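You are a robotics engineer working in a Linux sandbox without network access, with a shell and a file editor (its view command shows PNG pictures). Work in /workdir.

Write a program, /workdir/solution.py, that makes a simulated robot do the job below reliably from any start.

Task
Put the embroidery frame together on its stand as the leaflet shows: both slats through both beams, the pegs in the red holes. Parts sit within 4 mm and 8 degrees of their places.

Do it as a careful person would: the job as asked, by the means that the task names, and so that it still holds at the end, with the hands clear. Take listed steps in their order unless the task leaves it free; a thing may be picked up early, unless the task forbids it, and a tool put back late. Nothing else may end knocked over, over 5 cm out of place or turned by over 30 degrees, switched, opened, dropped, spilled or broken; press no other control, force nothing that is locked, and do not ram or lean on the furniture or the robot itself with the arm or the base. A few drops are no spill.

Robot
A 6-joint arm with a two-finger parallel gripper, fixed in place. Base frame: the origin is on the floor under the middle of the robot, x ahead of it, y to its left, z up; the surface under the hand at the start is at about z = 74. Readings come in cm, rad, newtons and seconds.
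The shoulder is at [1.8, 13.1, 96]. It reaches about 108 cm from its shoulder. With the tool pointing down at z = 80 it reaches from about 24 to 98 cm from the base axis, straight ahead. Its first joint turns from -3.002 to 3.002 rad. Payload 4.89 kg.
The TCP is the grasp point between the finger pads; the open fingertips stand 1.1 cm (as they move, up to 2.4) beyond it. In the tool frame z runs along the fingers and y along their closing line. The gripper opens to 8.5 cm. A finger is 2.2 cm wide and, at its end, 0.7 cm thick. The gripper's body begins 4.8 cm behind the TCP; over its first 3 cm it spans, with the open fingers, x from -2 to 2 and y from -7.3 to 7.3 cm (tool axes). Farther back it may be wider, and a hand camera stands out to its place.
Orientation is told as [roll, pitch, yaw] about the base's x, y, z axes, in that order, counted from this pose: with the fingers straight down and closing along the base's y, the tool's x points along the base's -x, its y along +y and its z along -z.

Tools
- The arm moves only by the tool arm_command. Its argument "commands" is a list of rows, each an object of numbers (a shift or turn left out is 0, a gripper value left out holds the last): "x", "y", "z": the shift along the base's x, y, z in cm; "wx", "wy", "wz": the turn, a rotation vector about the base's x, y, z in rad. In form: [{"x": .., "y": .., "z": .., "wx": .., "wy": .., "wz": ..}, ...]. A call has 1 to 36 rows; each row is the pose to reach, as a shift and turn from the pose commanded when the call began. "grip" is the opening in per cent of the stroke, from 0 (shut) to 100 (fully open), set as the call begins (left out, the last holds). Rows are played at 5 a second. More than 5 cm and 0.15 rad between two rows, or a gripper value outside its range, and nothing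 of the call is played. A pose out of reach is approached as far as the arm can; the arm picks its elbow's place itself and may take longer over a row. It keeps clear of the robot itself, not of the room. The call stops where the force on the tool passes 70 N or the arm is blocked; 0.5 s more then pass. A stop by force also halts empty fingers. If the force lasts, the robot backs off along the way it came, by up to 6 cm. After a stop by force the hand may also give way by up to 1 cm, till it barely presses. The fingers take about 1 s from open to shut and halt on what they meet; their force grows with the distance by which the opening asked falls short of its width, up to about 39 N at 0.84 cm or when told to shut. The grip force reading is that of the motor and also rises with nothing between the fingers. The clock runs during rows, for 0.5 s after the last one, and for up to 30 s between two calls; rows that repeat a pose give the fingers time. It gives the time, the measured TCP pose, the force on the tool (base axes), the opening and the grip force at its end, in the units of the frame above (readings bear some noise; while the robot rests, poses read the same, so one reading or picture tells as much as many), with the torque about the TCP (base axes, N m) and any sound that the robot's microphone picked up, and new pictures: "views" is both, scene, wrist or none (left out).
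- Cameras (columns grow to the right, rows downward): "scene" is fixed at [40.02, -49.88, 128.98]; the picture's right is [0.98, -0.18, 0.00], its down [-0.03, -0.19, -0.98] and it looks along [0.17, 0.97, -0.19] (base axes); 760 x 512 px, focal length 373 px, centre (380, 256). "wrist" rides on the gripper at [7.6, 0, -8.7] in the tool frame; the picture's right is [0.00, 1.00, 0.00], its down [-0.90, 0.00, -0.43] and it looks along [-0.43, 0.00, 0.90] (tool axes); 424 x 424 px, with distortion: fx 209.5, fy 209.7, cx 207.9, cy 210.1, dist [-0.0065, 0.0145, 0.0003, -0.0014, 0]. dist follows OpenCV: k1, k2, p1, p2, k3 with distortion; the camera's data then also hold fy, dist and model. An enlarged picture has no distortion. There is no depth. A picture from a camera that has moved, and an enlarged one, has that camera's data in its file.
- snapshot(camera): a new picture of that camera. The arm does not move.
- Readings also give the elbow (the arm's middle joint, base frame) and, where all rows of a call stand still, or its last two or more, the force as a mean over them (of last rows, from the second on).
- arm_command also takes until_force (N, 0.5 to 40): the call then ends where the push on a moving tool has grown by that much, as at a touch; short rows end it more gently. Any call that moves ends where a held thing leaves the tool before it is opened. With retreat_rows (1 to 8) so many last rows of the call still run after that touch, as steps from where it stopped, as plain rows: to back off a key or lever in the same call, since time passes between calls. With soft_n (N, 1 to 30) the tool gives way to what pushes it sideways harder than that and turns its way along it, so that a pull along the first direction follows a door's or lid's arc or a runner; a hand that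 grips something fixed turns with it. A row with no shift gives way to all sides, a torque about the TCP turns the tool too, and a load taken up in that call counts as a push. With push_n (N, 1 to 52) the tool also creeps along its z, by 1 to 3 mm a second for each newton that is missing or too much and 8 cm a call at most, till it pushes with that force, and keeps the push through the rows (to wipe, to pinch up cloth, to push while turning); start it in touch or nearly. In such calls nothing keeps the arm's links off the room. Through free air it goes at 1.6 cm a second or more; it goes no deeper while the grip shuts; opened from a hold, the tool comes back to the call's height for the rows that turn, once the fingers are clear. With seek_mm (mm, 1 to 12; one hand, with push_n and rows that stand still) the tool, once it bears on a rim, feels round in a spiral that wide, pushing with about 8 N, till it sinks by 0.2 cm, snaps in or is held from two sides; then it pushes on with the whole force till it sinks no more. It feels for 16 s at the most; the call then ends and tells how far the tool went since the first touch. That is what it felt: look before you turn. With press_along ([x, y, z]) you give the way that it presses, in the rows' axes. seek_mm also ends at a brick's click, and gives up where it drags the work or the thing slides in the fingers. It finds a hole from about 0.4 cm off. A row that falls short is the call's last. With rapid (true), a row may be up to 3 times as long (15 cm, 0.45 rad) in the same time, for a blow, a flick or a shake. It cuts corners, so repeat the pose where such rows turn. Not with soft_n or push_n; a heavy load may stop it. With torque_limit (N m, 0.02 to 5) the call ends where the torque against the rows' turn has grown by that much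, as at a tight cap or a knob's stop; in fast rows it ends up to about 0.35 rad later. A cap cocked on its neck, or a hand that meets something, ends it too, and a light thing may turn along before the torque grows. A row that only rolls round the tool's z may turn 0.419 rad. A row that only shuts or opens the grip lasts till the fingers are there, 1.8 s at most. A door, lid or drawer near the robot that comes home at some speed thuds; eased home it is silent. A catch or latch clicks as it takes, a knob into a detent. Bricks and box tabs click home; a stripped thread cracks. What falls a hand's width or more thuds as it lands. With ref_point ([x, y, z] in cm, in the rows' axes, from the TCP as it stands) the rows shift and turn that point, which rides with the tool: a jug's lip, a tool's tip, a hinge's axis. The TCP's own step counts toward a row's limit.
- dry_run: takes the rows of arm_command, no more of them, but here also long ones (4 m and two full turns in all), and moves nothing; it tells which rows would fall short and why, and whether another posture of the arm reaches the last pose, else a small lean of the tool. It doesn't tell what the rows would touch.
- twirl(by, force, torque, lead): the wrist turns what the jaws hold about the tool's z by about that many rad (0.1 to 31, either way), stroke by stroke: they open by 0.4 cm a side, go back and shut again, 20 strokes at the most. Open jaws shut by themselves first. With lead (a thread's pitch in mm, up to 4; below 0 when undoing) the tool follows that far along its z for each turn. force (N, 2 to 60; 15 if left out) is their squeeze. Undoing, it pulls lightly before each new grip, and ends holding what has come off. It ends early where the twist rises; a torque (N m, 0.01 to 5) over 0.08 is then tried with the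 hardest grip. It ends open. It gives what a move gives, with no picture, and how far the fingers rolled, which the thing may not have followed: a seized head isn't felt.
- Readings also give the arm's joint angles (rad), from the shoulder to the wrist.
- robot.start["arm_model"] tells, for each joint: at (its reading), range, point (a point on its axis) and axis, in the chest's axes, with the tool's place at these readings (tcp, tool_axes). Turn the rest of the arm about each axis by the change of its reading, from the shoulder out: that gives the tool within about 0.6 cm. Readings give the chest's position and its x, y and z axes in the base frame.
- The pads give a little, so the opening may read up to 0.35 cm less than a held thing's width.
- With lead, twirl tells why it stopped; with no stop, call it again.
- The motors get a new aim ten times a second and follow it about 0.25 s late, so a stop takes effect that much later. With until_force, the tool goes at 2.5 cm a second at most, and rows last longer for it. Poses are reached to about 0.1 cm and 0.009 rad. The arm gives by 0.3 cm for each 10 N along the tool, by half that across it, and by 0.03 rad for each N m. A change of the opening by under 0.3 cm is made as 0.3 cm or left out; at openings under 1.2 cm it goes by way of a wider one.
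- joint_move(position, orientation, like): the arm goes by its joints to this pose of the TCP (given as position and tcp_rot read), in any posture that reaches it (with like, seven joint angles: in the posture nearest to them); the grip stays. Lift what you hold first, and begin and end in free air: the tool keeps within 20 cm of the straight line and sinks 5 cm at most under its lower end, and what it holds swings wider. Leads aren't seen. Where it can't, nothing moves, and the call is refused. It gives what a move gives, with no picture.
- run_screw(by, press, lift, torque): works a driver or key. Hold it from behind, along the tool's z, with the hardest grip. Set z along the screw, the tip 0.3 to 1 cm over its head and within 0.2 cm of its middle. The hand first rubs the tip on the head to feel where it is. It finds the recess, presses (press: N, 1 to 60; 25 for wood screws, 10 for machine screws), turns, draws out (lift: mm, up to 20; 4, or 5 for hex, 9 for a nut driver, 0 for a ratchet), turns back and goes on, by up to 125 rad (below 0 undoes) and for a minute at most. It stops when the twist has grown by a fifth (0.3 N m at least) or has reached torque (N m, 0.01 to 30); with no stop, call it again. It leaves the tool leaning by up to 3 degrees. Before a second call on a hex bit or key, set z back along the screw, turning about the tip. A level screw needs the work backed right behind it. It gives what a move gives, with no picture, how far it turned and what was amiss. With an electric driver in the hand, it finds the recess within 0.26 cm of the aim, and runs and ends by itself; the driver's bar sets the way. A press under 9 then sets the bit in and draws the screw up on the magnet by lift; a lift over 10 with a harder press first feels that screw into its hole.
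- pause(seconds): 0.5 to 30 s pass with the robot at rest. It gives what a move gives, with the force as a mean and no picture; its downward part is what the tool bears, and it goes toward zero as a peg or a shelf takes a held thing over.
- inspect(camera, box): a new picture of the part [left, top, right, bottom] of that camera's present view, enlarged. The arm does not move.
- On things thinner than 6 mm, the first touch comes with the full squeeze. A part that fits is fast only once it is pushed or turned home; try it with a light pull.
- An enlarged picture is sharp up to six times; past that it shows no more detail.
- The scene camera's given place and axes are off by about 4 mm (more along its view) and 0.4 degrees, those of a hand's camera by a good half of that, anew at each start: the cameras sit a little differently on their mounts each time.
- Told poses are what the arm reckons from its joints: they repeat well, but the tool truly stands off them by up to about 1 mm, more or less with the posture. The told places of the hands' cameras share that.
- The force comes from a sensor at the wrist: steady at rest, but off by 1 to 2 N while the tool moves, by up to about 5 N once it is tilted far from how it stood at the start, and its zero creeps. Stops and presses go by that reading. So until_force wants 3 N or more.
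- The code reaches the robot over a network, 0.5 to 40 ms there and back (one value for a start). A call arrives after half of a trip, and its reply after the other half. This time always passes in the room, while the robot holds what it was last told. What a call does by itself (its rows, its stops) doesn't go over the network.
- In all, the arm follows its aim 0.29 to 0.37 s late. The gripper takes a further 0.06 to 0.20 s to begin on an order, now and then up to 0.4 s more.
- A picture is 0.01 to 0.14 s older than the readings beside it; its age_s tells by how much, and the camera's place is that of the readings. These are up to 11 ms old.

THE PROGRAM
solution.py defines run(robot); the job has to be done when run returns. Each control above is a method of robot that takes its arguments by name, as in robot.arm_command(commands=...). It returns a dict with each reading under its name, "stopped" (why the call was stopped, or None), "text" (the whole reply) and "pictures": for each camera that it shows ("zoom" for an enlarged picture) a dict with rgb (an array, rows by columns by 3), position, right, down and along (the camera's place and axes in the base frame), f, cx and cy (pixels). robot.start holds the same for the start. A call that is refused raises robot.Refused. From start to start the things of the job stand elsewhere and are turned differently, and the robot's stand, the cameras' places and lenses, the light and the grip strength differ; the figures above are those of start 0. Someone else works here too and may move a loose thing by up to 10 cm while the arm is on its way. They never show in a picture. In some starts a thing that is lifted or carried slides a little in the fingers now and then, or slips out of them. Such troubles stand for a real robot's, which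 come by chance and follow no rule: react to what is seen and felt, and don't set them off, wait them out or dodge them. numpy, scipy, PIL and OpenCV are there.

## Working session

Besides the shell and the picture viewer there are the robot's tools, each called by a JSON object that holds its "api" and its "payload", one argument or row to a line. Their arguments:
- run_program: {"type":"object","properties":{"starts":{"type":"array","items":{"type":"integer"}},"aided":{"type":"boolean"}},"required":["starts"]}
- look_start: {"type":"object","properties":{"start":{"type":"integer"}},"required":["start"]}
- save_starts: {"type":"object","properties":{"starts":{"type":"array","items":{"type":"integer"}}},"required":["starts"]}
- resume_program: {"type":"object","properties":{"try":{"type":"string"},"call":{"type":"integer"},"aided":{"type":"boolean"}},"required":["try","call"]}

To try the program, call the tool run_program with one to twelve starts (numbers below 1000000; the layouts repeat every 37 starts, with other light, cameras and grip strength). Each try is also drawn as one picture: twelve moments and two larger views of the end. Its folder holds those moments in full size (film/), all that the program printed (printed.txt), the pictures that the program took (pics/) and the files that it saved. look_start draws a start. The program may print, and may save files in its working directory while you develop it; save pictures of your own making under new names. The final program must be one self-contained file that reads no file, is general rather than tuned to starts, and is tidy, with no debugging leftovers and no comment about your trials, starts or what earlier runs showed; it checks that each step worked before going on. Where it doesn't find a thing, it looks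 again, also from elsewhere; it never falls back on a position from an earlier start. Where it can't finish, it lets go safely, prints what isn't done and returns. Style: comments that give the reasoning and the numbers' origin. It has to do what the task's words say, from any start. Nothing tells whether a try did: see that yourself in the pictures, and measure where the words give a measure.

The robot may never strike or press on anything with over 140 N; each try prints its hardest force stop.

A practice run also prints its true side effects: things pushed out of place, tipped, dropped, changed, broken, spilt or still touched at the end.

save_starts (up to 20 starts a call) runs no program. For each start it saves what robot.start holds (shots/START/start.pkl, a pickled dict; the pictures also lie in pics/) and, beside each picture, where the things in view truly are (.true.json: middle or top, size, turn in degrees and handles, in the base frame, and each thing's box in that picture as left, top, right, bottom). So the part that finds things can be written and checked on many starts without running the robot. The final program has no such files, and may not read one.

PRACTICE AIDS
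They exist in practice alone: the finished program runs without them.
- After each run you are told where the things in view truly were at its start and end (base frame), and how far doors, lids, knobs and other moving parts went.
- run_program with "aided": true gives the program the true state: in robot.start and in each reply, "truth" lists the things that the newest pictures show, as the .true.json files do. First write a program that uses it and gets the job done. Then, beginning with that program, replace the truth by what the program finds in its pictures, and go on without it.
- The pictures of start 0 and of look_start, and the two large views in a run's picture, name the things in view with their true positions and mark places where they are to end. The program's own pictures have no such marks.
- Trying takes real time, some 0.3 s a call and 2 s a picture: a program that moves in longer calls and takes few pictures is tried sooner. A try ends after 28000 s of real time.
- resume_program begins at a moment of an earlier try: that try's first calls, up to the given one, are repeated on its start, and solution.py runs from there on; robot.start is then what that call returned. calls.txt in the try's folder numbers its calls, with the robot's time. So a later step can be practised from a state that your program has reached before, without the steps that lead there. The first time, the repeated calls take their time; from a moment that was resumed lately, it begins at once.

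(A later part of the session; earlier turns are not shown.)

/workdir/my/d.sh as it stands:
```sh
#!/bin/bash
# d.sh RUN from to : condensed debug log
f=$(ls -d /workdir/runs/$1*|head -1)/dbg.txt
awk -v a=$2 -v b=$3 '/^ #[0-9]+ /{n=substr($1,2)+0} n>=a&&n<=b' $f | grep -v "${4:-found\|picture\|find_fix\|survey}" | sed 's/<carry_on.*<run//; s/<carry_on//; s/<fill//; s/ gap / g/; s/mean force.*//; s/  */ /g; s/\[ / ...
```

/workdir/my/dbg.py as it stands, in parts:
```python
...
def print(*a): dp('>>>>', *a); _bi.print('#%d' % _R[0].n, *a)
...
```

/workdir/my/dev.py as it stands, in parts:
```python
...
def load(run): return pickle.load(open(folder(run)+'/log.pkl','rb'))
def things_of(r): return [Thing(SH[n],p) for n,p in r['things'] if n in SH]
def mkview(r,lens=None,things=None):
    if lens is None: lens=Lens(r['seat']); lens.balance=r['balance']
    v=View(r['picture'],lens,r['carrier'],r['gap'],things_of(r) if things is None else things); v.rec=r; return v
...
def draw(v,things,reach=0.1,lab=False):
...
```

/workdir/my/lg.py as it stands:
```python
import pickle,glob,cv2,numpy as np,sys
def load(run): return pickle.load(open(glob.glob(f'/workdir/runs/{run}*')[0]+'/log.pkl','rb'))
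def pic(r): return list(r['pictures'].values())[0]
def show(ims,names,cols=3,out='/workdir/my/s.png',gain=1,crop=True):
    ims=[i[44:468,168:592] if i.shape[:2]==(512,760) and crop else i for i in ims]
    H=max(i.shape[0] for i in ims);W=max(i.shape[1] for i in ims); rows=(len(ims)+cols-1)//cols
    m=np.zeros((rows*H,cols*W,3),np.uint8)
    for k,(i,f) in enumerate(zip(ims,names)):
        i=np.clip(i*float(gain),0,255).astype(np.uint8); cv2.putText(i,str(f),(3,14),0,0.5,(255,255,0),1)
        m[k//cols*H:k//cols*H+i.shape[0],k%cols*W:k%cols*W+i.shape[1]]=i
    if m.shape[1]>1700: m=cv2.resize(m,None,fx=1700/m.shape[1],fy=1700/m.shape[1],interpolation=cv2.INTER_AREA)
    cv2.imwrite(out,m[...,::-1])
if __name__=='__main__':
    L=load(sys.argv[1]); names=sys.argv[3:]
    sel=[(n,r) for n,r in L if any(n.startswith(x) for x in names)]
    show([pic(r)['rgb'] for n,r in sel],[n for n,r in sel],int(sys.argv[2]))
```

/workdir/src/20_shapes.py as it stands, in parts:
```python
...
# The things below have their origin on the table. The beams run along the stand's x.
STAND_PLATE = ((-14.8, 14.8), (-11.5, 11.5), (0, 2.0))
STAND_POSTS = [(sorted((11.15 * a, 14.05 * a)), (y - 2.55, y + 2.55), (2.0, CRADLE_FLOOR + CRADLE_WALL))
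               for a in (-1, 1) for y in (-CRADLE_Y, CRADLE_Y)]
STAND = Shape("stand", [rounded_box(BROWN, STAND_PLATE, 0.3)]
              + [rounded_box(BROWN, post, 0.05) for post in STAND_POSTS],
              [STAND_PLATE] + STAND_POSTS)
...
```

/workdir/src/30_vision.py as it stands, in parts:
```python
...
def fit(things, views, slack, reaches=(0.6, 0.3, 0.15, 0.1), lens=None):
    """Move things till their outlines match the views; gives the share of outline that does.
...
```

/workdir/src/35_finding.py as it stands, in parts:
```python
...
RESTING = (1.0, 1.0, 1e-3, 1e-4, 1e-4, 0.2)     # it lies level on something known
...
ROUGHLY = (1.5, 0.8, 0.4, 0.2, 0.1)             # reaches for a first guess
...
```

```bash
cd /workdir && cat src/70_job.py
```

```text
# ----------------------------------------------------------------------------
# The job
# ----------------------------------------------------------------------------

FIRM = 8.0          # N; more than any part weighs or rubs, for moves on which nothing should be met
MAX_TROUBLES = 25

# How far a held part may have slid. A peg's distance from the camera is hard to judge,
# for its round sides gleam, so that is left as the table gave it.
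IN_HAND = {BEAM: (1.0, 0.3, 0.5, 0.03, 0.1, 0.03), SLAT: (1.0, 0.3, 0.5, 0.05, 0.1, 0.03),
           PEG: (0.5, 0.2, 1e-3, 1e-4, 1e-4, 0.1)}


def viewpoints(target, away, spin):
    """Poses from which the camera looks at a point: from straight above, then more and more outward."""
    upright_camera = rot(np.arccos(CAMERA[2, 2]) * EY) @ DOWN
    for turn, tilt in itertools.product((0, 0.8, -0.8), (0, 0.2, 0.4, 0.6, 0.8, 1.0)):
        rotation = (rot(bearing(target - SHOULDER) * UP) @ rot(-tilt * EY)
                    @ rot(wrapped(spin + turn) * UP) @ upright_camera)
        yield pose(target - rotation @ (CAMERA[:3, 3] + away * CAMERA[:3, 2]), rotation)


class Job:
    def __init__(self, robot):
        self.arm, self.bench = Arm(robot), Bench()
        self.home = round_base(self.arm.pose)[1]    # the bearing at which the table lies
        self.calibrated = False
        self.troubles = 0

    # ---- moving about ----

    def load(self):
        arm = self.arm
        return bulk(arm.gap, arm.held.shape, arm.in_hand) if arm.held else bulk(FULL_GAP)

    def rise(self):
        if not self.arm.feel(above(self.arm.aim, self.load()), force=FIRM):
            raise Trouble("the hand caught on something on its way up")

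    def travel(self, goal):
        """Rise, and swing over to above the goal; an empty hand opens on the way."""
        self.rise()
        path = self.bench.route(self.arm.aim, above(goal, self.load()), self.load())
        if path is None:
            raise Trouble("there is no free way")
        if not self.arm.follow(path, gap=None if self.arm.held else FULL_GAP):
            raise Trouble("the arm was stopped on its way")

    def bring(self, place, pace=GUARDED, force=TOUCH):
        """Move the held part straight to a pose; True if nothing was met."""
        return self.arm.feel(place @ inverse(self.arm.in_hand), pace, force)

    # ---- looking ----

    def look(self, target, away, radius, spin=0.0):
        for tool in viewpoints(target, away, spin):
            if self.bench.room(tool, self.load()) > 2 and lowest(tool, self.load()) > HEADROOM:
                self.travel(tool)
                return self.arm.picture(self.bench.things, target, radius)
        raise Trouble("there is no room to look from")

    def survey(self):
        """Sweep the camera over the table, to either side for as long as the table goes on."""
        arm, views = self.arm, []
        # From here the picture spans the table from 35 cm out to beyond reach. Each
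        # further survey stands a little elsewhere, to see behind what hid something.
        radius, height, lean = ((55, 115, -0.08), (66, 111, 0.12), (48, 108, -0.2))[self.troubles % 3]
        for way in (1, -1):
            for step in range(way < 0, 6):
                angle = self.home + 0.44 * way * step
                if step:
                    ahead = [SHOULDER + r * heading(angle + way * a) + (TABLE_Z - SHOULDER[2]) * UP
                             for r in range(50, 100, 4) for a in np.linspace(-0.04, 0.2, 5)]
                    if max((view.label_at(view.project(ahead)) == GREEN).mean() for view in views) < 0.1:
                        break
                lookout = np.array([radius, angle, height, 0, lean, 0])
                if self.bench.fence is not None:
                    self.travel(from_base(*lookout))
                elif not arm.follow(swing(round_base(arm.aim), lookout), gap=FULL_GAP):
                    raise Trouble("the arm was stopped on its way")
                views.append(arm.picture([]))
        self.bench.study(views)
        if not self.calibrated:
            self.calibrate()
            self.bench.loose = []
            self.bench.study(views)
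        if self.bench.stand is None:
            raise Trouble("the stand is not to be seen")

    def calibrate(self):
        """Views of one bar from all sides and from near and far tell how the camera truly sits."""
        bars = [part for part in self.bench.loose if part.shape is not PEG and part.slack is RESTING]
        if not bars:
            raise Trouble("no beam or slat is to be seen")
        bar = min(bars, key=lambda part: abs(np.hypot(*(part.position - SHOULDER)[:2]) - 60))
        views = [self.look(bar.position, away, 19, spin)
                 for away, spin in ((42, -2.5), (26, -1.3), (34, 0), (26, 1.3), (42, 2.5))]
        fit([bar], views, RESTING, ROUGHLY + (0.1, 0.1), self.arm.lens)
        if min(fit([bar], [view], (1e-3,) * 6, (0.1,)) for view in views) < SURE:
            self.arm.lens.seat = CAMERA
            raise Trouble(f"the views of the {bar.shape.name} do not agree")
        self.calibrated = True

    def look_closely(self, part):
        """The part as a near view shows it, with what lies around it; None if it is not there."""
        for spin in (0, 1.3):
            view = self.look(part.position, *((26, 14) if part.shape is PEG else (30, 20)), spin)
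            self.bench.map_table([view])
            found = self.bench.note_parts(view)
            view.things = self.bench.things
            near = [other for other in self.bench.loose if other.shape is part.shape
                    and distance(other.pose, part.pose) < 4 and (other in found or other is part)]
            for other in near:
                if fit([other], [view], other.slack) > SURE:
                    return other
            if not near:
                break
        return None

    def check_frame(self):
        """Measure the stand and all that is fitted; what is not in its place counts as loose again."""
        bench = self.bench
        doubtful = [place for place in PLACES if place in bench.fitted]
        for spin in (0, 1.3, -1.3):
            view = self.look(bench.stand.position + 4 * UP, 36, 20, spin)
            if spin == 0 and fit([bench.stand], [view], RESTING, ROUGHLY) < LIKELY:
                raise Trouble("the stand is not where it was")
            for place in list(doubtful):
                part, goal = bench.fitted[place], bench.goal(place)
                part.pose = goal
                part.share = fit([part], [view], part.slack)
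                if part.share > SURE and distance(part.pose, goal) < bench.tolerance(place):
                    doubtful.remove(place)
            if not doubtful:
                return
        for place in doubtful:
            bench.loose.append(bench.fitted.pop(place))
        raise Trouble(f"a {doubtful[0][0].name} does not sit in its place")

    def measure(self, part, slack):
        """Correct the pose of the part before or in the fingers."""
        things = self.bench.things + [part] * (part is self.arm.held)
        view = self.arm.picture(things, *((part.position, 4.0) if part.shape is PEG else ()))
        if fit([part], [view], slack, ROUGHLY[1:] + (0.1,)) < LIKELY:
            raise Trouble(f"the {part.shape.name} is not where it was")
        return view

    def gauge(self):
        """Measure how the held part sits in the fingers by now."""
        arm = self.arm
        view = self.measure(arm.held, IN_HAND[arm.held.shape])
        arm.in_hand = inverse(arm.pose) @ arm.held.pose
        return view

    # ---- taking and leaving ----

    def take(self, part, plan):
        arm = self.arm
        part.pose = plan.frame
        self.travel(part.pose @ plan.hold.tool)
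        self.measure(part, part.slack)
        tool = part.pose @ plan.hold.tool
        if distance(part.pose, plan.frame) > 0.8:
            raise Trouble(f"the {part.shape.name} has moved")
        # A touch within the last 3 mm is the fingertips meeting what the part lies on.
        if not arm.feel(tool, gap=plan.gap):
            if distance(arm.pose, tool) > 0.3:
                raise Trouble(f"the fingers met something above the {part.shape.name}")
            arm.feel(shifted(arm.aim, 0.12 * UP), force=FIRM)
        self.measure(part, part.slack)
        if distance(part.pose @ plan.hold.tool, arm.pose) > 0.6:
            raise Trouble(f"the {part.shape.name} has moved")
        arm.set_gap(0)
        if abs(arm.gap - width(part.shape)) > 0.4:
            raise Trouble(f"the fingers did not close on the {part.shape.name}")
        self.bench.loose.remove(part)
        arm.held, arm.in_hand = part, inverse(arm.pose) @ part.pose

    def release(self):
        part, self.arm.held = self.arm.held, None
        self.arm.set_gap(self.arm.gap + 1.0)
        return part

    def lay_by(self, spot):
        """Set the held part down on a free spot."""
        self.travel(spot @ inverse(self.arm.in_hand))
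        if self.bring(shifted(spot, 0.8 * UP)):
            self.bring(shifted(spot, -0.1 * UP), CREEP)
        part = self.release()
        part.pose, part.slack, part.sharpness = spot, RESTING, 0.0
        self.bench.loose.append(part)

    def let_go(self):
        """Leave the hand empty and above everything, whatever it was doing."""
        arm, bench = self.arm, self.bench
        if arm.held and bench.slot_of(arm.held):
            # A slat stays in the beams if they bear its middle; otherwise it is drawn out.
            out = (bench.goal(bench.slot_of(arm.held))[:3, 3] - arm.held.position) @ arm.held.axis
            if out < CRADLE_Y or not self.bring(shifted(arm.held.pose, (out - SLAT_START) * arm.held.axis), force=FIRM):
                bench.loose.append(self.release())
        if arm.held:
            self.rise()
            for spot in bench.free_spots(arm.held):
                if bench.room_down(spot @ inverse(arm.in_hand), bulk(arm.gap + 1.0)) > 0.5:
                    self.lay_by(spot)
                    break
        if arm.held:
            arm.feel(shifted(arm.aim, (TABLE_Z - lowest(arm.aim, self.load())) * UP))
            self.release()
        elif lowest(arm.aim, bulk(arm.gap)) < HEADROOM - 0.5:
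            arm.set_gap(max(arm.gap, arm.opening))
        self.rise()

    # ---- fitting ----

    def lay_beam(self, goal, _):
        """A cradle is only 2 mm longer than the beam: one end goes in first and feels for its wall."""
        arm, tilt = self.arm, np.radians(3)
        along, across = goal[:3, 0], goal[:3, 1]
        low_edge = BEAM_HALF * (1, 0, -1)
        self.travel(goal @ inverse(arm.in_hand))
        for aside in (0, 0.15, -0.15, 0.3, -0.3):
            self.bring(shifted(goal, 3.5 * UP), force=FIRM)
            self.gauge()
            tilted = shifted(swung(goal, apply(goal, low_edge), tilt * across),
                             0.6 * UP - 0.35 * along + aside * across)
            if self.bring(shifted(tilted, 1.0 * UP)) and self.bring(tilted, CREEP):
                arm.feel(shifted(arm.aim, 0.9 * along), CREEP)
                arm.feel(swung(arm.aim, apply(arm.held.pose, low_edge), -tilt * across), CREEP)
                self.bring(shifted(arm.held.pose, (goal[2, 3] - 0.2 - arm.held.position[2]) * UP), CREEP)
                if arm.held.position[2] < goal[2, 3] + 0.3:
                    return
            arm.feel(shifted(arm.aim, 1.5 * UP), force=FIRM)
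        raise Trouble("the beam does not go into its cradle")

    def thread_slat(self, goal, _):
        """Push the slat through one beam and the other, till it stands out evenly."""
        arm, along = self.arm, goal[:3, 0]
        tip = SLAT_HALF[0] * EX
        if not self.bench.slot_of(arm.held):
            start = shifted(goal, -SLAT_START * along)
            self.travel(start @ inverse(arm.in_hand))
            if not self.bring(start):
                raise Trouble("something lies in the slat's way")
        for mouth in (SLAT_START, SLAT_START - 2 * CRADLE_Y):
            before = shifted(goal, -mouth * along)
            if (arm.held.position - before[:3, 3]) @ along > 3.0:
                continue
            # If it is blocked, the tip is tried a little higher, lower, and to either side.
            for up, aside in ((0, 0), (0.3, 0), (-0.3, 0), (0, 0.35), (0, -0.35), (0.6, 0), (-0.6, 0)):
                if mouth == SLAT_START or up or aside:
                    self.gauge()
                pivot = apply(before, tip - 2 * CRADLE_Y * EX)
                aim = swung(before, pivot, (aside * UP - up * goal[:3, 1]) / (2 * CRADLE_Y))
                self.bring(aim, force=FIRM)
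                # The arm's angles are good to 0.005 rad, which is over 1 mm at the tip.
                trim = apply(aim, tip) - apply(arm.held.pose, tip)
                if np.linalg.norm(trim) < 0.4:
                    aim = shifted(aim, trim)
                    self.bring(aim, force=FIRM)
                if self.bring(shifted(aim, 3.2 * along), 2 * CREEP, 1.5 * TOUCH):
                    break
                arm.feel(shifted(arm.aim, -1.0 * along), force=FIRM)
            else:
                raise Trouble("the slat does not go into its slot")
        if not self.bring(goal, force=FIRM):
            raise Trouble("the slat sticks in the beams")
        self.gauge()
        self.bring(shifted(arm.held.pose, ((goal[:3, 3] - arm.held.position) @ along) * along), CREEP, FIRM)

    def pin_to_hole(self, slat, side):
        """With the pin's tip resting on the slat, one picture tells how far off the hole is."""
        peg, hole = self.arm.held, (side * RING_X, 0, SLAT_HALF[2])
        view, seen = self.gauge(), Thing(SLAT, slat.pose)
        view.things = [thing for thing in view.things if thing is not slat]
        if fit([seen], [view], (1.0, 1.0, 1e-3, 1e-4, 1e-4, 1e-4)) < LIKELY:
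            return np.zeros(3)
        points = [apply(seen.pose, hole), apply(peg.pose, PEG_PIN * EX)]
        return np.subtract(*view.on_plane(view.project(points), points[0][2]))

    def set_peg(self, goal, place):
        """Lower the pin into its hole; the height at which it is stopped tells what it met."""
        arm, (_, end, side) = self.arm, place
        slat = self.bench.fitted[SLAT, end, 0]
        inward = -side * slat.axis
        self.travel(goal @ inverse(arm.in_hand))
        if not self.bring(shifted(goal, (PEG_PIN + 0.9) * UP)):
            raise Trouble("something stands over the red hole")
        self.gauge()
        aim = goal
        for attempt in range(8):
            self.bring(shifted(aim, (PEG_PIN + 0.5) * UP), force=FIRM)
            self.bring(shifted(aim, -0.3 * UP), CREEP)
            # The head passes the beam by half a millimetre. If it lands on it, the pin
            # is in the hole already and can draw the slat inward.
            for _ in range(3):
                if 0.4 < arm.held.position[2] - goal[2, 3] < PEG_PIN - 0.25:
                    arm.feel(shifted(arm.aim, 0.12 * inward + 0.05 * UP), CREEP)
                    arm.feel(shifted(arm.aim, (goal[2, 3] - 0.3 - arm.held.position[2]) * UP), CREEP)
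            if arm.held.position[2] - goal[2, 3] < 0.4:
                return
            miss = self.pin_to_hole(slat, side)
            if arm.held.position[2] - goal[2, 3] > PEG_PIN + 0.6 or np.linalg.norm(miss) > 1.5:
                break
            if np.linalg.norm(miss) < 0.1 or attempt > 3:
                miss = miss + 0.15 * heading(2.4 * attempt)
            aim = pose(arm.held.position + miss + (goal[2, 3] - arm.held.position[2]) * UP, goal[:3, :3])
            arm.feel(shifted(arm.aim, 0.5 * UP), force=FIRM)
        raise Trouble("the peg does not go into its hole")

    def fetch(self, part, goals):
        plan = plan_fetching(self.bench, part, goals)
        if plan:
            self.take(part, plan)
            self.lay_by(plan.goal)
        return plan is not None

    def fill(self, place):
        """Fit the handiest part into a place, or bring one nearer to that."""
        bench, (shape, _, side) = self.bench, place
        goals = goal_frames(shape, bench.goal(place), side)

        def effort(part):
            plan = plan_fitting(bench, part, goals)
            return bench.slot_of(part) != place, part.share < SURE, plan.cost if plan else np.inf

        for part in sorted((part for part in bench.loose if part.shape is shape), key=effort):
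            part = self.look_closely(part)
            if part is None or bench.slot_of(part) not in (None, place):
                continue
            plan = plan_fitting(bench, part, goals)
            if plan and plan.cost < AWKWARD or not bench.slot_of(part) and not self.fetch(part, goals) and plan:
                self.take(part, plan)
                {BEAM: self.lay_beam, SLAT: self.thread_slat, PEG: self.set_peg}[shape](plan.goal, place)
                bench.fitted[place] = self.release()
                part.slack = STANDING if shape is PEG else RESTING
                self.check_frame()
                return
            if part.sharpness == 0:
                return
        raise Trouble(f"no {shape.name} is to be had")

    def carry_on(self):
        self.let_go()
        self.survey()
        self.check_frame()
        for place in PLACES:
            for _ in range(4):
                if place not in self.bench.fitted:
                    self.fill(place)
            if place not in self.bench.fitted:
                raise Trouble(f"no {place[0].name} could be brought to hand")


def run(robot):
    job = Job(robot)
    while job.troubles < MAX_TROUBLES:
        try:
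            job.carry_on()
            break
        except (Trouble, robot.Refused) as trouble:
            print(f"Looking again, for {trouble}.")
            job.troubles += 1
    try:
        job.let_go()
    except (Trouble, robot.Refused) as trouble:
        print(f"The hand could not be drawn back: {trouble}.")
    missing = [place[0].name for place in PLACES if place not in job.bench.fitted]
    print(f"Not done; still to be fitted: {', '.join(missing)}." if missing else "The frame is put together.")
```

```bash
cd /workdir && ls runs | tail -12 && ls runs/014_start43 && cat my/lay.py my/dev.py my/v.py my/t4.py
```

```text
007_start6
008_start6
009_start6
010_start6
011_start0
011_start28
012_start6
013_start6
014_start0
014_start27
014_start43
014_start8
calls.txt
dbg.txt
film
film.png
log.pkl
pics
printed.txt
solution.py
import pickle,numpy as np,json,cv2
L={}
for s in range(37):
    d=pickle.load(open(f'shots/{s}/start.pkl','rb'))
    th=json.load(open(f'shots/{s}/pics/000_scene.true.json'))['things']
    for t in json.load(open(f'shots/{s}/pics/000_wrist.true.json'))['things']:
        if not any(t['centre']==u['centre'] for u in th): th.append(t)
    L[s]=(d,th)
if __name__=='__main__':
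    ims=[]
    for s,(d,th) in L.items():
        m=d['arm_model']; P=np.array(m['point']); A=np.array(m['axis']); n=A[1]; u=np.cross(n,[0,0,1])
        r=lambda t:np.hypot(t['centre'][0]-6,t['centre'][1])
        f=lambda nm:' '.join('%3.0f'%r(t) for t in th if t['name']==nm)
        pl=lambda p:np.array([(p-P[0])@u,p[2]])
        print(s,P[0],'%.2f %.2f'%(np.linalg.norm(pl(P[3])-pl(P[1])),np.linalg.norm(pl(P[4])-pl(P[3]))),d['position'],np.round(d['tcp_rot'],2),np.round(d['joint angles'],1),'| st',f('frame stand'),'b',f('frame beam'),'s',f('frame slat'),'p',f('frame peg'),set(t['foot_top_z'][0] for t in th),set(t['tilt'] for t in th))
        im=np.full((260,420,3),255,np.uint8); c,sn=np.cos(np.pi/4),np.sin(np.pi/4)
        def px(p): 
            a=c*p[0]-sn*p[1]; b=sn*p[0]+c*p[1]
            return (int(210+a*3),int(260-(b-35)*3))
        cv2.circle(im,px([6,0]),int(92.5*3),(200,200,200))
        for t in th:
            y=np.radians(t['yaw']); ex=np.array([np.cos(y),np.sin(y)]); ey=np.array([-ex[1],ex[0]]); sx,sy=t['size'][:2]
            if t['name']=='frame peg': sx=4.6
            q=[px(np.array(t['centre'][:2])+a*sx/2*ex+b*sy/2*ey) for a,b in((1,1),(1,-1),(-1,-1),(-1,1))]
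            col={'frame peg':(0,0,255),'frame beam':(255,0,0),'frame slat':(0,150,200)}.get(t['name'],(0,50,90))
            cv2.polylines(im,[np.array(q)],True,col)
        cv2.putText(im,str(s),(5,20),0,0.7,(0,0,0)); cv2.rectangle(im,(0,0),(419,259),(0,0,0)); ims.append(im)
    ims+=[ims[0]*0]*3
    cv2.imwrite('my/l1.png',np.vstack([np.hstack(ims[i:i+4]) for i in range(0,20,4)]))
    cv2.imwrite('my/l2.png',np.vstack([np.hstack(ims[i:i+4]) for i in range(20,40,4)]))
import sys,glob,pickle; sys.path.insert(0,'/workdir/my')
from lg import show
def lib(upto='99'):
    return ''.join(open(f).read() for f in sorted(glob.glob('/workdir/src/[0-9]*.py')) if f.split('/')[-1][:2]<=upto)
exec(compile(lib(),'lib','exec'))
np.set_printoptions(suppress=True,linewidth=200)
SH={s.name:s for s in (BEAM,SLAT,PEG,STAND,BLOCK,REST,LEAFLET)}
def folder(run): return sorted(glob.glob(f'/workdir/runs/{run}' if '_' in run else f'/workdir/runs/{run}*'))[0]
def load(run): return pickle.load(open(folder(run)+'/log.pkl','rb'))
def things_of(r): return [Thing(SH[n],p) for n,p in r['things'] if n in SH]
def mkview(r,lens=None,things=None):
    if lens is None: lens=Lens(r['seat']); lens.balance=r['balance']
    v=View(r['picture'],lens,r['carrier'],r['gap'],things_of(r) if things is None else things); v.rec=r; return v
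PAL=np.array([[90,90,90],[0,140,0],[240,200,100],[110,60,20],[255,0,0],[0,0,255],[255,255,255],[0,0,0]],np.uint8)
def draw(v,things,reach=0.1,lab=False):
    im=PAL[v.labels].copy() if lab else np.clip(v.rgb*1.3,0,255).astype(np.uint8)
    if not lab: im[v.labels==HAND]=im[v.labels==HAND]//2+np.array([30,0,40],np.uint8)
    for t in things:
        s=outline_samples(v,t)
        if not s or not len(s[0]): continue
        own,at,n,r,c=s; sc=v.f/np.linalg.norm(t.position-v.camera[:3,3]); off=find_edges(v,at,n,c,max(1.5,reach*sc))
        for a,o in zip(at,off): cv2.circle(im,(int(a[0]*16),int(a[1]*16)),12,(255,0,255) if np.isnan(o) else (0,255,255) if abs(o)<max(1.2,.06*sc) else (255,255,0),-1,cv2.LINE_AA,4)
    return im
def desc(T): return '%s y%.2f t%s' % (np.round(T[:3, 3], 2), np.degrees(bearing(T[:3, 0])), np.round(np.degrees(np.arcsin(np.clip(T[2, :2],-1,1))), 2))
def d6(T): return '%s %s' % (np.round(T[:3, 3], 2), np.round(np.degrees(rotvec(T)), 2))
# v.py RUN cols [lab] calls...   show logged pictures with the fitted things
from dev import *
L=load(sys.argv[1]); args=sys.argv[3:]; lab='lab' in args; raw='raw' in args; args=[a for a in args if a not in('lab','raw')]
def want(r):
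    for a in args:
        if a[0].isdigit():
            lo,hi=(a.split('-')*2)[:2] if '-' not in a else a.split('-')
            if int(lo)<=r['n']<=int(hi): return True
        elif a in r['where']: return True
    return not args
ims=[];names=[]
for r in L:
    if not want(r): continue
    th=things_of(r); fitted=[]
    for n,b,p,q,w in r['fits']:
        if w.startswith('best_of') or n not in SH: continue
        t=next((t for t in th if t.shape.name==n and np.allclose(t.pose,b,atol=1e-6)),None) or next((t for t in th if t.shape.name==n and distance(t.pose,p)<1.5),None)
        if t is None: t=Thing(SH[n],p); th.append(t)
        t.pose=p
        if t not in fitted: fitted.append(t)
    v=mkview(r,things=th); ims.append(np.clip(v.rgb*1.3,0,255).astype(np.uint8) if raw else draw(v,fitted)); names.append('%d %s'%(r['n'],r['where']))
    if lab: ims.append(draw(v,[],lab=True)); names.append('')
show(ims,names,int(sys.argv[2]))
from dev import *
import os,time; os.chdir('/workdir')
from lay import L
D=np.radians
def bench_of(s):
    b=Bench(); th=L[s][1]; sl=[]
    for t in th:
        c=np.array(t['centre'],float); y=D(t['yaw']); n=t['name']
        if n=='frame stand': b.fixtures.append(Thing(STAND,flat_pose((*c[:2],74),y+np.pi/2)))
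        if n=='peg block': b.fixtures.append(Thing(BLOCK,flat_pose((*c[:2],74),y+np.pi/2)))
        if n=='frame beam': b.loose.append(Thing(BEAM,flat_pose((*c[:2],75.55),y+np.pi/2)))
        if n=='frame slat': b.loose.append(Thing(SLAT,flat_pose(c,y))); sl.append((c,y))
        if n=='frame peg':
            b.loose.append(Thing(PEG,flat_pose(c+0.7*heading(y+np.pi/2),y+np.pi/2) if t['tilt']>45 else upright(c-0.7*UP)))
    c=(sl[0][0]+sl[1][0])/2; b.fixtures.append(Thing(REST,flat_pose((*c[:2],74),sl[0][1])))
    st=b.stand; x=st.axis*np.sign(st.axis@(st.position-SHOULDER)); 
    own=MAP_CELLS-st.position[:2]; u=own@x[:2]; v=own@np.cross(UP,x)[:2]
    b.green=((u>-18)&(u<40)&(abs(v)<62)).astype(np.uint8); b.fence=ConvexHull(np.vstack([MAP_CELLS[b.green>0],(SHOULDER+circle(50))[:,:2]])).equations
    return b
def hd(p):
    t=p.hold.tool; return 'c%.1f a%.0f z%s g%.1f'%(p.cost,p.hold.along,np.round(t[:3,2],1),p.gap)
for s in map(int,sys.argv[1:]) if sys.argv[1:] else range(37):
    b=bench_of(s); out=[]; t0=time.time()
    for place in PLACES:
        shape,end,side=place; goal=b.goal(place); goals=goal_frames(shape,goal,side)
        c=[p for p in b.loose if p.shape is shape]
        if not c: out.append('none'); continue
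        pl=[plan_fitting(b,p,goals) for p in c]; k=int(np.argmin([p.cost if p else 1e9 for p in pl])); part=c[k]; p=pl[k]
        if not p:
            f=plan_fetching(b,part,goals)
            out.append(shape.name[0].upper()+' FETCH '+(hd(f) if f else 'IMPOSSIBLE r%.0f'%np.hypot(*(part.position-SHOULDER)[:2])))
        else: out.append(shape.name[0]+('%.1f'%p.cost if p.cost<2.5 else '['+hd(p)+']'))
        b.loose.remove(part); part.pose=goal; b.fitted[place]=part
    print(s,'%.0fs'%(time.time()-t0),' | '.join(out),flush=True)
```

View /workdir/start0/pics/000_scene.png

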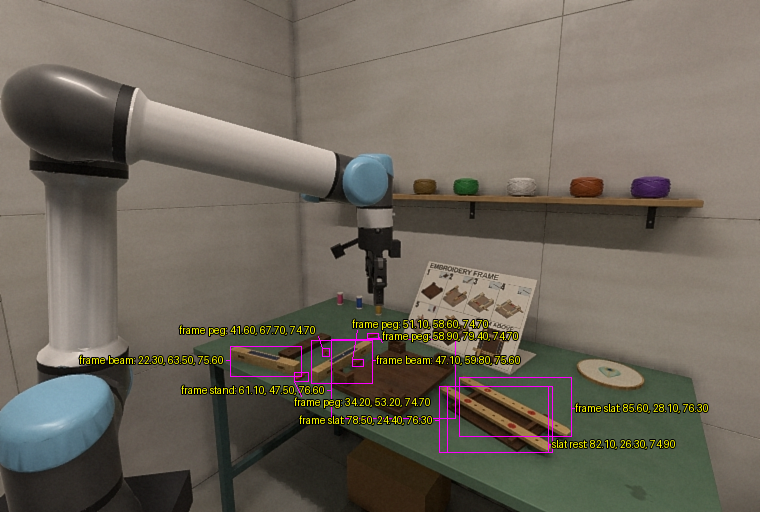

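```bash
cd /workdir/my && time python t4.py 2>&1 | cut -c1-260
```

```text
0 4s b0.0 | b0.8 | s1.4 | s1.4 | p[c6.4 a-2 z[ 0.6  0.  -0.8] g3.0] | P FETCH c2.5 a-2 z[ 0.  0. -1.] g4.2 | P FETCH c1.4 a-2 z[-0.3  0.  -0.9] g3.0 | P FETCH c2.0 a-2 z[ 0.   0.1 -1. ] g3.0
1 3s b0.0 | b0.0 | s1.4 | s1.4 | p1.1 | p1.1 | p1.2 | p2.0
2 6s b2.3 | b0.0 | s1.4 | s[c3.6 a-12 z[-0.3  0.  -0.9] g4.2] | p1.1 | p1.1 | P FETCH c1.2 a-2 z[-0.3  0.  -0.9] g3.0 | P FETCH c0.0 a-2 z[ 0.  0. -1.] g3.0
3 3s b0.0 | b0.0 | s1.4 | s1.4 | p1.1 | p1.3 | P FETCH c0.5 a-0 z[ 0.  0. -1.] g3.0 | P FETCH c2.5 a-2 z[ 0.  0. -1.] g4.2
4 3s b0.8 | b0.2 | s1.4 | s1.4 | p1.1 | P FETCH c0.0 a-2 z[ 0.  0. -1.] g3.0 | P FETCH c0.0 a-2 z[ 0.  0. -1.] g3.0 | P FETCH c2.5 a-2 z[ 0.  0. -1.] g4.2
5 4s b1.0 | b0.0 | s1.4 | s2.5 | p1.1 | p1.1 | P FETCH c0.0 a-2 z[ 0.  0. -1.] g3.0 | P FETCH c1.8 a-0 z[ 0.3  0.  -0.9] g3.0
6 3s b0.0 | b0.8 | s1.4 | s1.4 | p1.1 | p1.1 | p1.8 | P FETCH c0.0 a-2 z[ 0.  0. -1.] g3.0
7 7s b0.0 | b0.8 | s[c3.8 a-12 z[ 0.2 -0.3 -0.9] g4.2] | S FETCH c5.5 a12 z[ 0.   0.5 -0.9] g4.2 | p1.1 | P FETCH c0.0 a-2 z[ 0.  0. -1.] g3.0 | P FETCH c2.3 a-0 z[ 0.   0.1 -1. ] g3.0 | P FETCH c3.5 a-2 z[ 0.3  0.1 -0.9] g4.2
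8 4s b1.0 | b0.8 | s1.4 | s1.4 | p[c4.2 a-2 z[ 0.7  0.  -0.7] g2.4] | P FETCH c0.2 a-2 z[ 0.  0. -1.] g3.0 | P FETCH c0.0 a-2 z[ 0.  0. -1.] g3.0 | P FETCH c0.9 a-2 z[ 0.  0. -1.] g3.0
9 3s b0.0 | b0.0 | s1.4 | s1.4 | p1.1 | p2.0 | p1.8 | P FETCH c0.8 a-2 z[-0.3  0.  -0.9] g3.0
10 3s b0.0 | b0.0 | s1.4 | s1.4 | p1.1 | p1.1 | P FETCH c0.0 a-2 z[ 0.  0. -1.] g3.0 | P FETCH c0.0 a-2 z[ 0.  0. -1.] g3.0
11 3s b0.0 | b0.0 | s1.4 | s1.4 | p1.1 | p2.0 | P FETCH c0.0 a-2 z[ 0.  0. -1.] g3.0 | P FETCH c0.0 a-2 z[ 0.  0. -1.] g3.0
12 6s b0.0 | b0.0 | s1.4 | s2.1 | p1.1 | p1.1 | P FETCH c8.0 a-0 z[-0.3 -0.3 -0.9] g4.2 | P FETCH c1.2 a-2 z[-0.3  0.  -0.9] g3.0
13 3s b0.0 | b0.0 | s1.4 | s1.4 | p1.1 | P FETCH c1.0 a-0 z[-0.3  0.  -0.9] g3.0 | P FETCH c3.5 a-2 z[ 0.3  0.1 -0.9] g3.0 | none
14 3s b0.0 | b0.0 | s1.4 | s1.4 | p1.1 | P FETCH c0.0 a-2 z[ 0.  0. -1.] g3.0 | P FETCH c0.7 a-0 z[ 0.  0. -1.] g3.0 | P FETCH c0.0 a-2 z[ 0.  0. -1.] g3.0
15 3s b0.0 | b0.0 | s1.4 | s1.4 | p1.1 | p[c2.8 a-2 z[ 0.7  0.  -0.7] g3.0] | p[c6.2 a-2 z[ 0.6  0.  -0.8] g3.0] | P FETCH c2.3 a-2 z[ 0.   0.1 -1. ] g3.0
16 3s b0.0 | b0.0 | s1.4 | s[c3.2 a-12 z[ 0.2  0.  -1. ] g4.2] | p1.6 | P FETCH c4.7 a-0 z[-0.3  0.1 -0.9] g1.9 | none | none
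17 2s b0.0 | b0.0 | s1.4 | s1.4 | p1.1 | p1.1 | P FETCH c3.3 a-2 z[ 0.3 -0.1 -0.9] g4.2 | P FETCH c0.0 a-2 z[ 0.  0. -1.] g3.0
18 2s b0.0 | b0.0 | s1.4 | s1.4 | p1.1 | p1.1 | p[c6.3 a-2 z[ 0.6  0.  -0.8] g3.0] | P FETCH c0.9 a-2 z[-0.3  0.  -0.9] g3.0
19 2s b0.0 | b0.0 | s1.4 | s2.0 | p1.1 | p1.7 | p2.5 | none
20 2s b0.0 | b0.0 | s1.4 | s1.4 | P FETCH c2.5 a-0 z[ 0.   0.1 -1. ] g3.0 | P FETCH c2.5 a-2 z[ 0.  0. -1.] g4.2 | P FETCH c0.6 a-2 z[ 0.  0. -1.] g3.0 | P FETCH c3.3 a-2 z[ 0.3  0.1 -0.9] g4.2
21 2s b0.0 | b0.8 | s1.4 | s1.4 | p1.1 | p1.1 | p2.0 | P FETCH c0.0 a-2 z[ 0.  0. -1.] g3.0
22 3s b0.0 | b0.0 | s1.4 | s1.4 | p1.8 | p1.9 | p1.8 | p[c8.2 a-2 z[ 0.6  0.  -0.8] g1.9]
23 2s b0.0 | b1.4 | s1.4 | s1.4 | p1.1 | P FETCH c0.0 a-2 z[ 0.  0. -1.] g3.0 | P FETCH c0.0 a-2 z[ 0.  0. -1.] g3.0 | none
24 3s b0.0 | b0.0 | s1.4 | s1.5 | p1.1 | P FETCH c1.9 a-2 z[ 0.   0.1 -1. ] g3.0 | P FETCH c1.6 a-0 z[-0.3  0.  -0.9] g3.0 | P FETCH c0.0 a-2 z[ 0.  0. -1.] g3.0
25 3s b0.0 | b0.8 | s1.4 | s1.4 | p1.1 | p1.1 | p1.1 | P FETCH c2.7 a-2 z[ 0.   0.1 -1. ] g2.4
26 2s b0.0 | b0.0 | s1.4 | s1.4 | p1.1 | p1.1 | P FETCH c0.0 a-2 z[ 0.  0. -1.] g3.0 | P FETCH c0.9 a-2 z[-0.3  0.  -0.9] g3.0
27 4s b0.0 | b0.0 | s[c4.5 a-12 z[ 0.  -0.3 -1. ] g4.2] | S FETCH c5.2 a-12 z[ 0.   0.3 -0.9] g4.2 | p1.1 | p1.1 | p1.5 | P FETCH c0.0 a-2 z[ 0.  0. -1.] g3.0
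28 2s b0.0 | b0.0 | s1.4 | s1.4 | p1.1 | p[c6.1 a-2 z[ 0.6  0.  -0.8] g3.0] | P FETCH c0.2 a-0 z[ 0.  0. -1.] g3.0 | P FETCH c0.0 a-2 z[ 0.  0. -1.] g3.0
29 2s b0.0 | b1.1 | s1.4 | s[c4.7 a-12 z[ 0.   0.3 -1. ] g4.2] | p1.1 | p[c6.4 a-2 z[ 0.6  0.  -0.8] g3.0] | P FETCH c1.5 a-2 z[-0.3  0.  -0.9] g3.0 | P FETCH c7.5 a-2 z[-0.3 -0.4 -0.9] g4.2
30 2s b1.0 | b0.0 | s1.4 | s1.4 | p1.1 | p1.1 | P FETCH c0.0 a-2 z[ 0.  0. -1.] g3.0 | P FETCH c1.0 a-2 z[-0.3  0.  -0.9] g3.0
31 2s b0.0 | b0.0 | s1.4 | s1.4 | p1.1 | p[c3.9 a-2 z[ 0.7  0.  -0.7] g3.0] | P FETCH c0.0 a-2 z[ 0.  0. -1.] g3.0 | P FETCH c0.0 a-2 z[ 0.  0. -1.] g3.0
32 2s b0.0 | b0.0 | s1.4 | s1.4 | p1.1 | p1.1 | P FETCH c2.7 a-2 z[ 0.  0. -1.] g4.2 | P FETCH c3.4 a-0 z[-0.3 -0.1 -0.9] g3.0
33 2s b0.0 | b0.0 | s1.4 | s1.4 | p1.1 | P FETCH c0.0 a-2 z[ 0.  0. -1.] g3.0 | P FETCH c2.5 a-2 z[ 0.  0. -1.] g4.2 | P FETCH c0.0 a-2 z[ 0.  0. -1.] g3.0
34 2s b0.0 | b0.0 | s1.4 | s[c2.5 a-12 z[-0.2  0.  -1. ] g4.2] | p1.1 | p[c2.8 a-2 z[ 0.7  0.  -0.7] g3.0] | P FETCH c0.0 a-2 z[ 0.  0. -1.] g3.0 | P FETCH c1.6 a-2 z[-0.6  0.  -0.8] g3.0
35 2s b0.0 | b0.0 | s1.4 | s1.4 | p1.1 | p1.1 | P FETCH c2.1 a-0 z[-0.6  0.  -0.8] g3.0 | none
36 3s b0.0 | b0.0 | s1.4 | s1.4 | p2.0 | p[c4.5 a-2 z[ 0.7  0.  -0.7] g3.0] | p[c6.1 a-2 z[ 0.6  0.  -0.8] g3.0] | P FETCH c6.4 a-2 z[-0.3 -0.2 -0.9] g1.9
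real	1m50.403s
user	1m50.381s
sys	0m0.124s
```

```bash
cd /workdir && cat runs/014_start43/printed.txt; my/d.sh 014_start43 60 125
```

```text
#118 Looking again, for the peg slipped out of the fingers.
#213 The frame is put together.
 #60 t131 rise<travel<look r9 [47.41, 43.14, 85.62] g4.03 F[1.1, 0.4, 1.0] 
 #61 t133 travel<look<check_frame r6 [53.64, 36.77, 102.87] g8.48 F[1.0, -2.1, 0.9] 
 fit check_frame stand q0.55 [51.16 34.94 74. ] y44.65 t[0. 0] moved [-0.04 0.06 0 ] [0. 0 0.]
 fit check_frame beam q0.89 [57.28 29.04 79.55] y44.97 t[0. 0] moved [0.21 -0.04 0 ] [0. 0 0.32]
 fit check_frame beam q0.86 [45.15 40.91 79.55] y44.85 t[0. 0] moved [-0.08 0.02 0 ] [0 0 0.2]
 #63 t136 travel<look<look_closely r10 [72.74, 10.12, 95.19] g8.48 F[0.7, -1.2, -0.4] 
 fit look_closely slat q0.97 [69.61 9.72 76.3 ] y-56.42 t[0 0] moved [0. 0 0] [0. 0 0]
== take slat at [69.61 9.72 76.3 ] y-56.42 t[0 0] cost 0.6 along -12.4 fingers [0. 0 -1.] g4.2 goal [45.48 29.26 79.55] y135.61 t[0. 0]
 #65 t141 travel<take r22 [62.73, 19.98, 85.6] g8.48 F[0.1, 0.0, 0.3] 
 fit measure slat q0.99 [69.62 9.74 76.3 ] y-56.40 t[0 0] moved [-0.01 0.03 0 ] [0 0 0.01]
 #67 t146 take r17 [62.76, 20.06, 77.83] g4.23 F[1.1, 0.5, 0.6] 
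 fit measure slat q0.98 [69.6 9.75 76.3 ] y-56.47 t[0 0] moved [-0.02 -0.02 0 ] [0 0 -0.07]
 #69 t147 take r2 [62.76, 20.06, 77.84] g2.60 F[0.9, 0.2, 0.6] 
 in hand off [-0.03 0.02 -0.06] [-0.06 0.11 0.06]
 #70 t152 rise<travel<thread_slat r20 [62.72, 20.06, 86.9] g2.60 F[1.6, 0.4, -0.3] 
 #71 t158 travel<thread_slat r26 [72.75, 2.53, 86.91] g2.60 F[1.1, 0.6, -0.3] 
 #72 t161 bring<thread_slat r13 [72.7, 2.51, 81.14] g2.60 F[0.0, 0.2, -0.1] 
 fit measure slat q1.00 [63.84 11.15 79.63] y135.69 t[0.32 -0.52] moved [0. -0.01 0.06] [-0.35 -0.44 -0.07]
 #74 t162 bring<thread_slat r2 [72.7, 2.61, 81.15] g2.60 F[0.5, -0.3, -0.4] 
 #75 t163 bring<thread_slat r2 [72.84, 2.58, 81.16] g2.60 F[0.9, -0.1, -0.8] 
 #76 t167 bring<thread_slat r15 [70.57, 4.82, 81.14] g2.60 F[0.4, 0.0, -0.8] 
 #77 t173 bring<thread_slat r29 [60.65, 14.43, 81.18] g2.60 F[0.9, 0.7, -0.8] 
 #78 t174 bring<thread_slat r2 [60.74, 14.41, 81.15] g2.60 F[1.4, 0.0, -0.8] 
 #79 t178 bring<thread_slat r15 [58.41, 16.59, 81.13] g2.60 F[0.7, 0.4, 0.1] 
 #80 t181 bring<thread_slat r13 [54.27, 20.59, 81.12] g2.60 F[1.3, 1.2, -0.1] 
 fit measure slat q0.98 [45.47 29.27 79.64] y135.26 t[0.39 0.12] moved [-0.01 -0.02 0.11] [0.12 -0.47 -0.14]
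 #82 t182 bring<thread_slat r2 [54.27, 20.59, 81.12] g2.60 F[1.4, 1.5, -0.2] 
 #83 t184 release r2 [54.18, 20.58, 81.16] g3.56 F[0.6, 1.2, 0.3] 
 #84 t186 rise<travel<look r10 [54.24, 20.57, 85.58] g3.56 F[0.8, 0.0, 0.4] 
 #85 t190 travel<look<check_frame r17 [53.55, 36.79, 102.89] g8.51 F[1.0, -1.4, 0.9] 
 fit check_frame stand q0.60 [51.26 34.95 74. ] y44.82 t[0. 0] moved [0.08 -0.06 0 ] [0 0 0.17]
 fit check_frame beam q0.83 [57.22 28.99 79.55] y44.84 t[0. 0] moved [0.03 0.02 0 ] [0. 0 0.02]
 fit check_frame beam q0.90 [45.19 40.89 79.55] y44.82 t[0. 0] moved [-0.12 0.04 0 ] [0 0 0]
 fit check_frame slat q0.95 [45.49 29.27 79.55] y135.25 t[0 0] moved [0.01 -0.05 0 ] [0. 0 -0.06]
 #87 t193 travel<look<look_closely r11 [79.28, 14.74, 95.16] g8.51 F[0.8, -2.1, -0.3] 
 fit look_closely slat q0.94 [76.24 14.18 76.3 ] y-56.43 t[0 0] moved [-0.05 -0.05 0 ] [0. 0 0.]
== take slat at [76.24 14.18 76.3 ] y-56.43 t[0 0] cost 1.0 along -12.4 fingers [0. 0 -1.] g4.2 goal [56.95 40.65 79.55] y-44.69 t[0. 0]
 #89 t199 travel<take r22 [69.34, 24.5, 85.57] g8.51 F[0.4, 1.2, 0.1] 
 fit measure slat q0.98 [76.28 14.2 76.3 ] y-56.39 t[0 0] moved [0. 0.05 0 ] [0 0 0.04]
 #91 t203 take r17 [69.38, 24.49, 77.83] g4.20 F[0.4, 0.3, 0.4] 
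 fit measure slat q0.97 [76.26 14.17 76.3 ] y-56.51 t[0. 0] moved [0.02 -0.03 0 ] [0 0 -0.11]
 #93 t204 take r2 [69.38, 24.49, 77.85] g2.60 F[0.5, 0.3, 0.6] 
 in hand off [0. 0.05 -0.07] [-0.11 0.11 0.02]
 #94 t209 rise<travel<thread_slat r20 [69.34, 24.5, 86.91] g2.60 F[0.9, -0.2, -0.6] 
 #95 t213 travel<thread_slat r17 [29.63, 67.47, 86.93] g2.60 F[0.5, 0.6, -0.2] 
 #96 t216 bring<thread_slat r13 [29.72, 67.52, 81.11] g2.60 F[1.0, 0.4, 0.1] 
 fit measure slat q0.99 [38.6 58.85 79.64] y-44.44 t[0.55 0.56] moved [0. -0.01 0.04] [0.56 -0.38 0.04]
 #98 t217 bring<thread_slat r2 [29.73, 67.52, 81.14] g2.60 F[0.7, 0.6, -0.4] 
 #99 t218 bring<thread_slat r2 [29.69, 67.39, 81.09] g2.60 F[0.9, 0.8, -0.6] 
 #100 t222 bring<thread_slat r15 [31.94, 65.18, 81.1] g2.60 F[0.3, -0.2, 0.2] 
 #101 t228 bring<thread_slat r29 [41.68, 55.61, 81.15] g2.60 F[1.0, -0.2, -0.2] 
 #102 t229 bring<thread_slat r2 [41.75, 55.5, 81.1] g2.60 F[0.6, -0.1, -0.3] 
 #103 t233 bring<thread_slat r15 [44.02, 53.31, 81.09] g2.60 F[1.0, -0.5, 0.6] 
 #104 t236 bring<thread_slat r13 [48.04, 49.37, 81.17] g2.60 F[0.7, 1.1, -0.1] 
 fit measure slat q1.00 [56.88 40.67 79.7 ] y-44.61 t[0.57 0.48] moved [-0.01 -0.02 0.08] [0.21 -0.42 -0.05]
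 #106 t237 bring<thread_slat r2 [48.04, 49.37, 81.17] g2.60 F[0.5, 1.3, -0.1] 
 #107 t239 release r2 [48.03, 49.38, 81.17] g3.56 F[0.6, 1.4, 0.4] 
 #108 t241 rise<travel<look r10 [48.04, 49.34, 85.62] g3.56 F[0.7, 0.7, 0.4] 
 #109 t246 travel<look<check_frame r19 [53.63, 36.84, 102.88] g8.51 F[1.1, -0.3, 1.1] 
 fit check_frame stand q0.60 [51.21 35.01 74. ] y44.70 t[0 0] moved [0.01 0.08 0 ] [0 0 -0.12]
 fit check_frame beam q0.84 [57.18 29.05 79.55] y44.65 t[0 0] moved [0.06 0.01 0 ] [0. 0 -0.05]
 fit check_frame beam q0.90 [45.16 40.96 79.55] y44.76 t[0 0] moved [-0.11 0.04 0 ] [0 0 0.07]
 fit check_frame slat q0.95 [45.45 29.36 79.55] y135.27 t[0 0] moved [0.01 -0.06 0 ] [0. 0 0.01]
 fit check_frame slat q0.99 [56.89 40.65 79.55] y135.30 t[0. 0] moved [-0.01 0.07 0 ] [0 0 0.04]
 #111 t250 travel<look<look_closely r14 [14.22, 59.39, 89.62] g8.51 F[1.7, 0.1, 2.3] 
 fit look_closely peg q0.97 [13.79 56.46 74.7 ] y142.83 t[0 0] moved [0 0 0] [0 0 -0.01]
== take peg at [13.79 56.46 74.7 ] y142.83 t[0 0] cost 1.1 along -2.0 fingers [0.77 0 -0.64] g3.0 goal [49.85 25. 79.95] y-110.98 t[-90. 0]
 #113 t256 travel<take r28 [16.21, 54.59, 86.0] g8.51 F[-2.1, -1.9, -2.7] 
 fit measure peg q1.00 [13.82 56.47 74.7 ] y142.70 t[0 0] moved [-0.02 -0.03 0 ] [0. 0 -0.14]
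 #115 t261 take r20 [16.15, 54.62, 76.57] g3.00 F[-1.8, -2.1, -2.6] 
 fit measure peg q0.95 [13.8 56.42 74.7 ] y142.06 t[0 0] moved [-0.01 0.05 0 ] [0. 0 -0.64]
 #117 t263 take r2 [16.15, 54.62, 76.57] g1.40 F[-1.8, -2.2, -2.6] 
 in hand off [-0.07 -0.02 0 ] [0. -0.1 -0.75]
 #118 t266 rise<travel<set_peg r23 [16.16, 54.58, 84.83] g0.00 F[-1.0, -2.8, -2.6] row 18: the held thing left the tool; the commanded pose is now the measured one
>>>> Looking again, for the peg slipped out of the fingers.
 #119 t268 let_go r2 [16.16, 54.58, 84.83] g3.00 F[-1.4, -2.5, -3.2] 
 #120 t270 rise<let_go r4 [16.16, 54.6, 86.02] g3.00 F[-1.5, -2.6, -2.1] 
```

```bash
cd /workdir && sed -i 's/STAND_PLATE = ((-14.8, 14.8)/STAND_PLATE = ((-14.83, 14.83)/; s/sorted((11.15 \* a, 14.05 \* a))/sorted((11.15 * a, 14.17 * a))/' src/20_shapes.py && cat > my/t9.py <<'E'
from dev import *
ims=[];nm=[]
for run in ('014_start43','014_start0','014_start8','014_start27'):
    L=load(run); out=[]
    for r in L:
        if 'check_frame' not in r['where']: continue
        f=[x for x in r['fits'] if x[0]=='stand']
        if not f: continue
        th=things_of(r); v=mkview(r,things=th); st=[t for t in th if t.shape is STAND][0]
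        q=fit([st],[v],RESTING,ROUGHLY); out.append('%.2f>%.2f'%(f[0][3],q))
        if len(out)==3: ims.append(draw(v,[st])); nm.append(run)
    print(run,' '.join(out))
show(ims,nm,2)
E
cd my && python t9.py
```

```text
014_start43 0.89>0.93 0.76>0.80 0.55>0.62 0.60>0.68 0.60>0.67 0.62>0.67 0.60>0.69 0.60>0.70 0.62>0.68 0.58>0.67
014_start0 0.82>0.97 0.69>0.75 0.72>0.76 0.72>0.76 0.69>0.81 0.62>0.78 0.63>0.81 0.59>0.78 0.65>0.82
014_start8 0.84>0.97 0.59>0.74 0.57>0.64 0.62>0.71 0.59>0.70 0.57>0.64 0.62>0.72 0.61>0.72 0.61>0.71 0.62>0.73
014_start27 0.74>0.94 0.63>0.76 0.56>0.69 0.70>0.82 0.54>0.66 0.54>0.62 0.44>0.63
```

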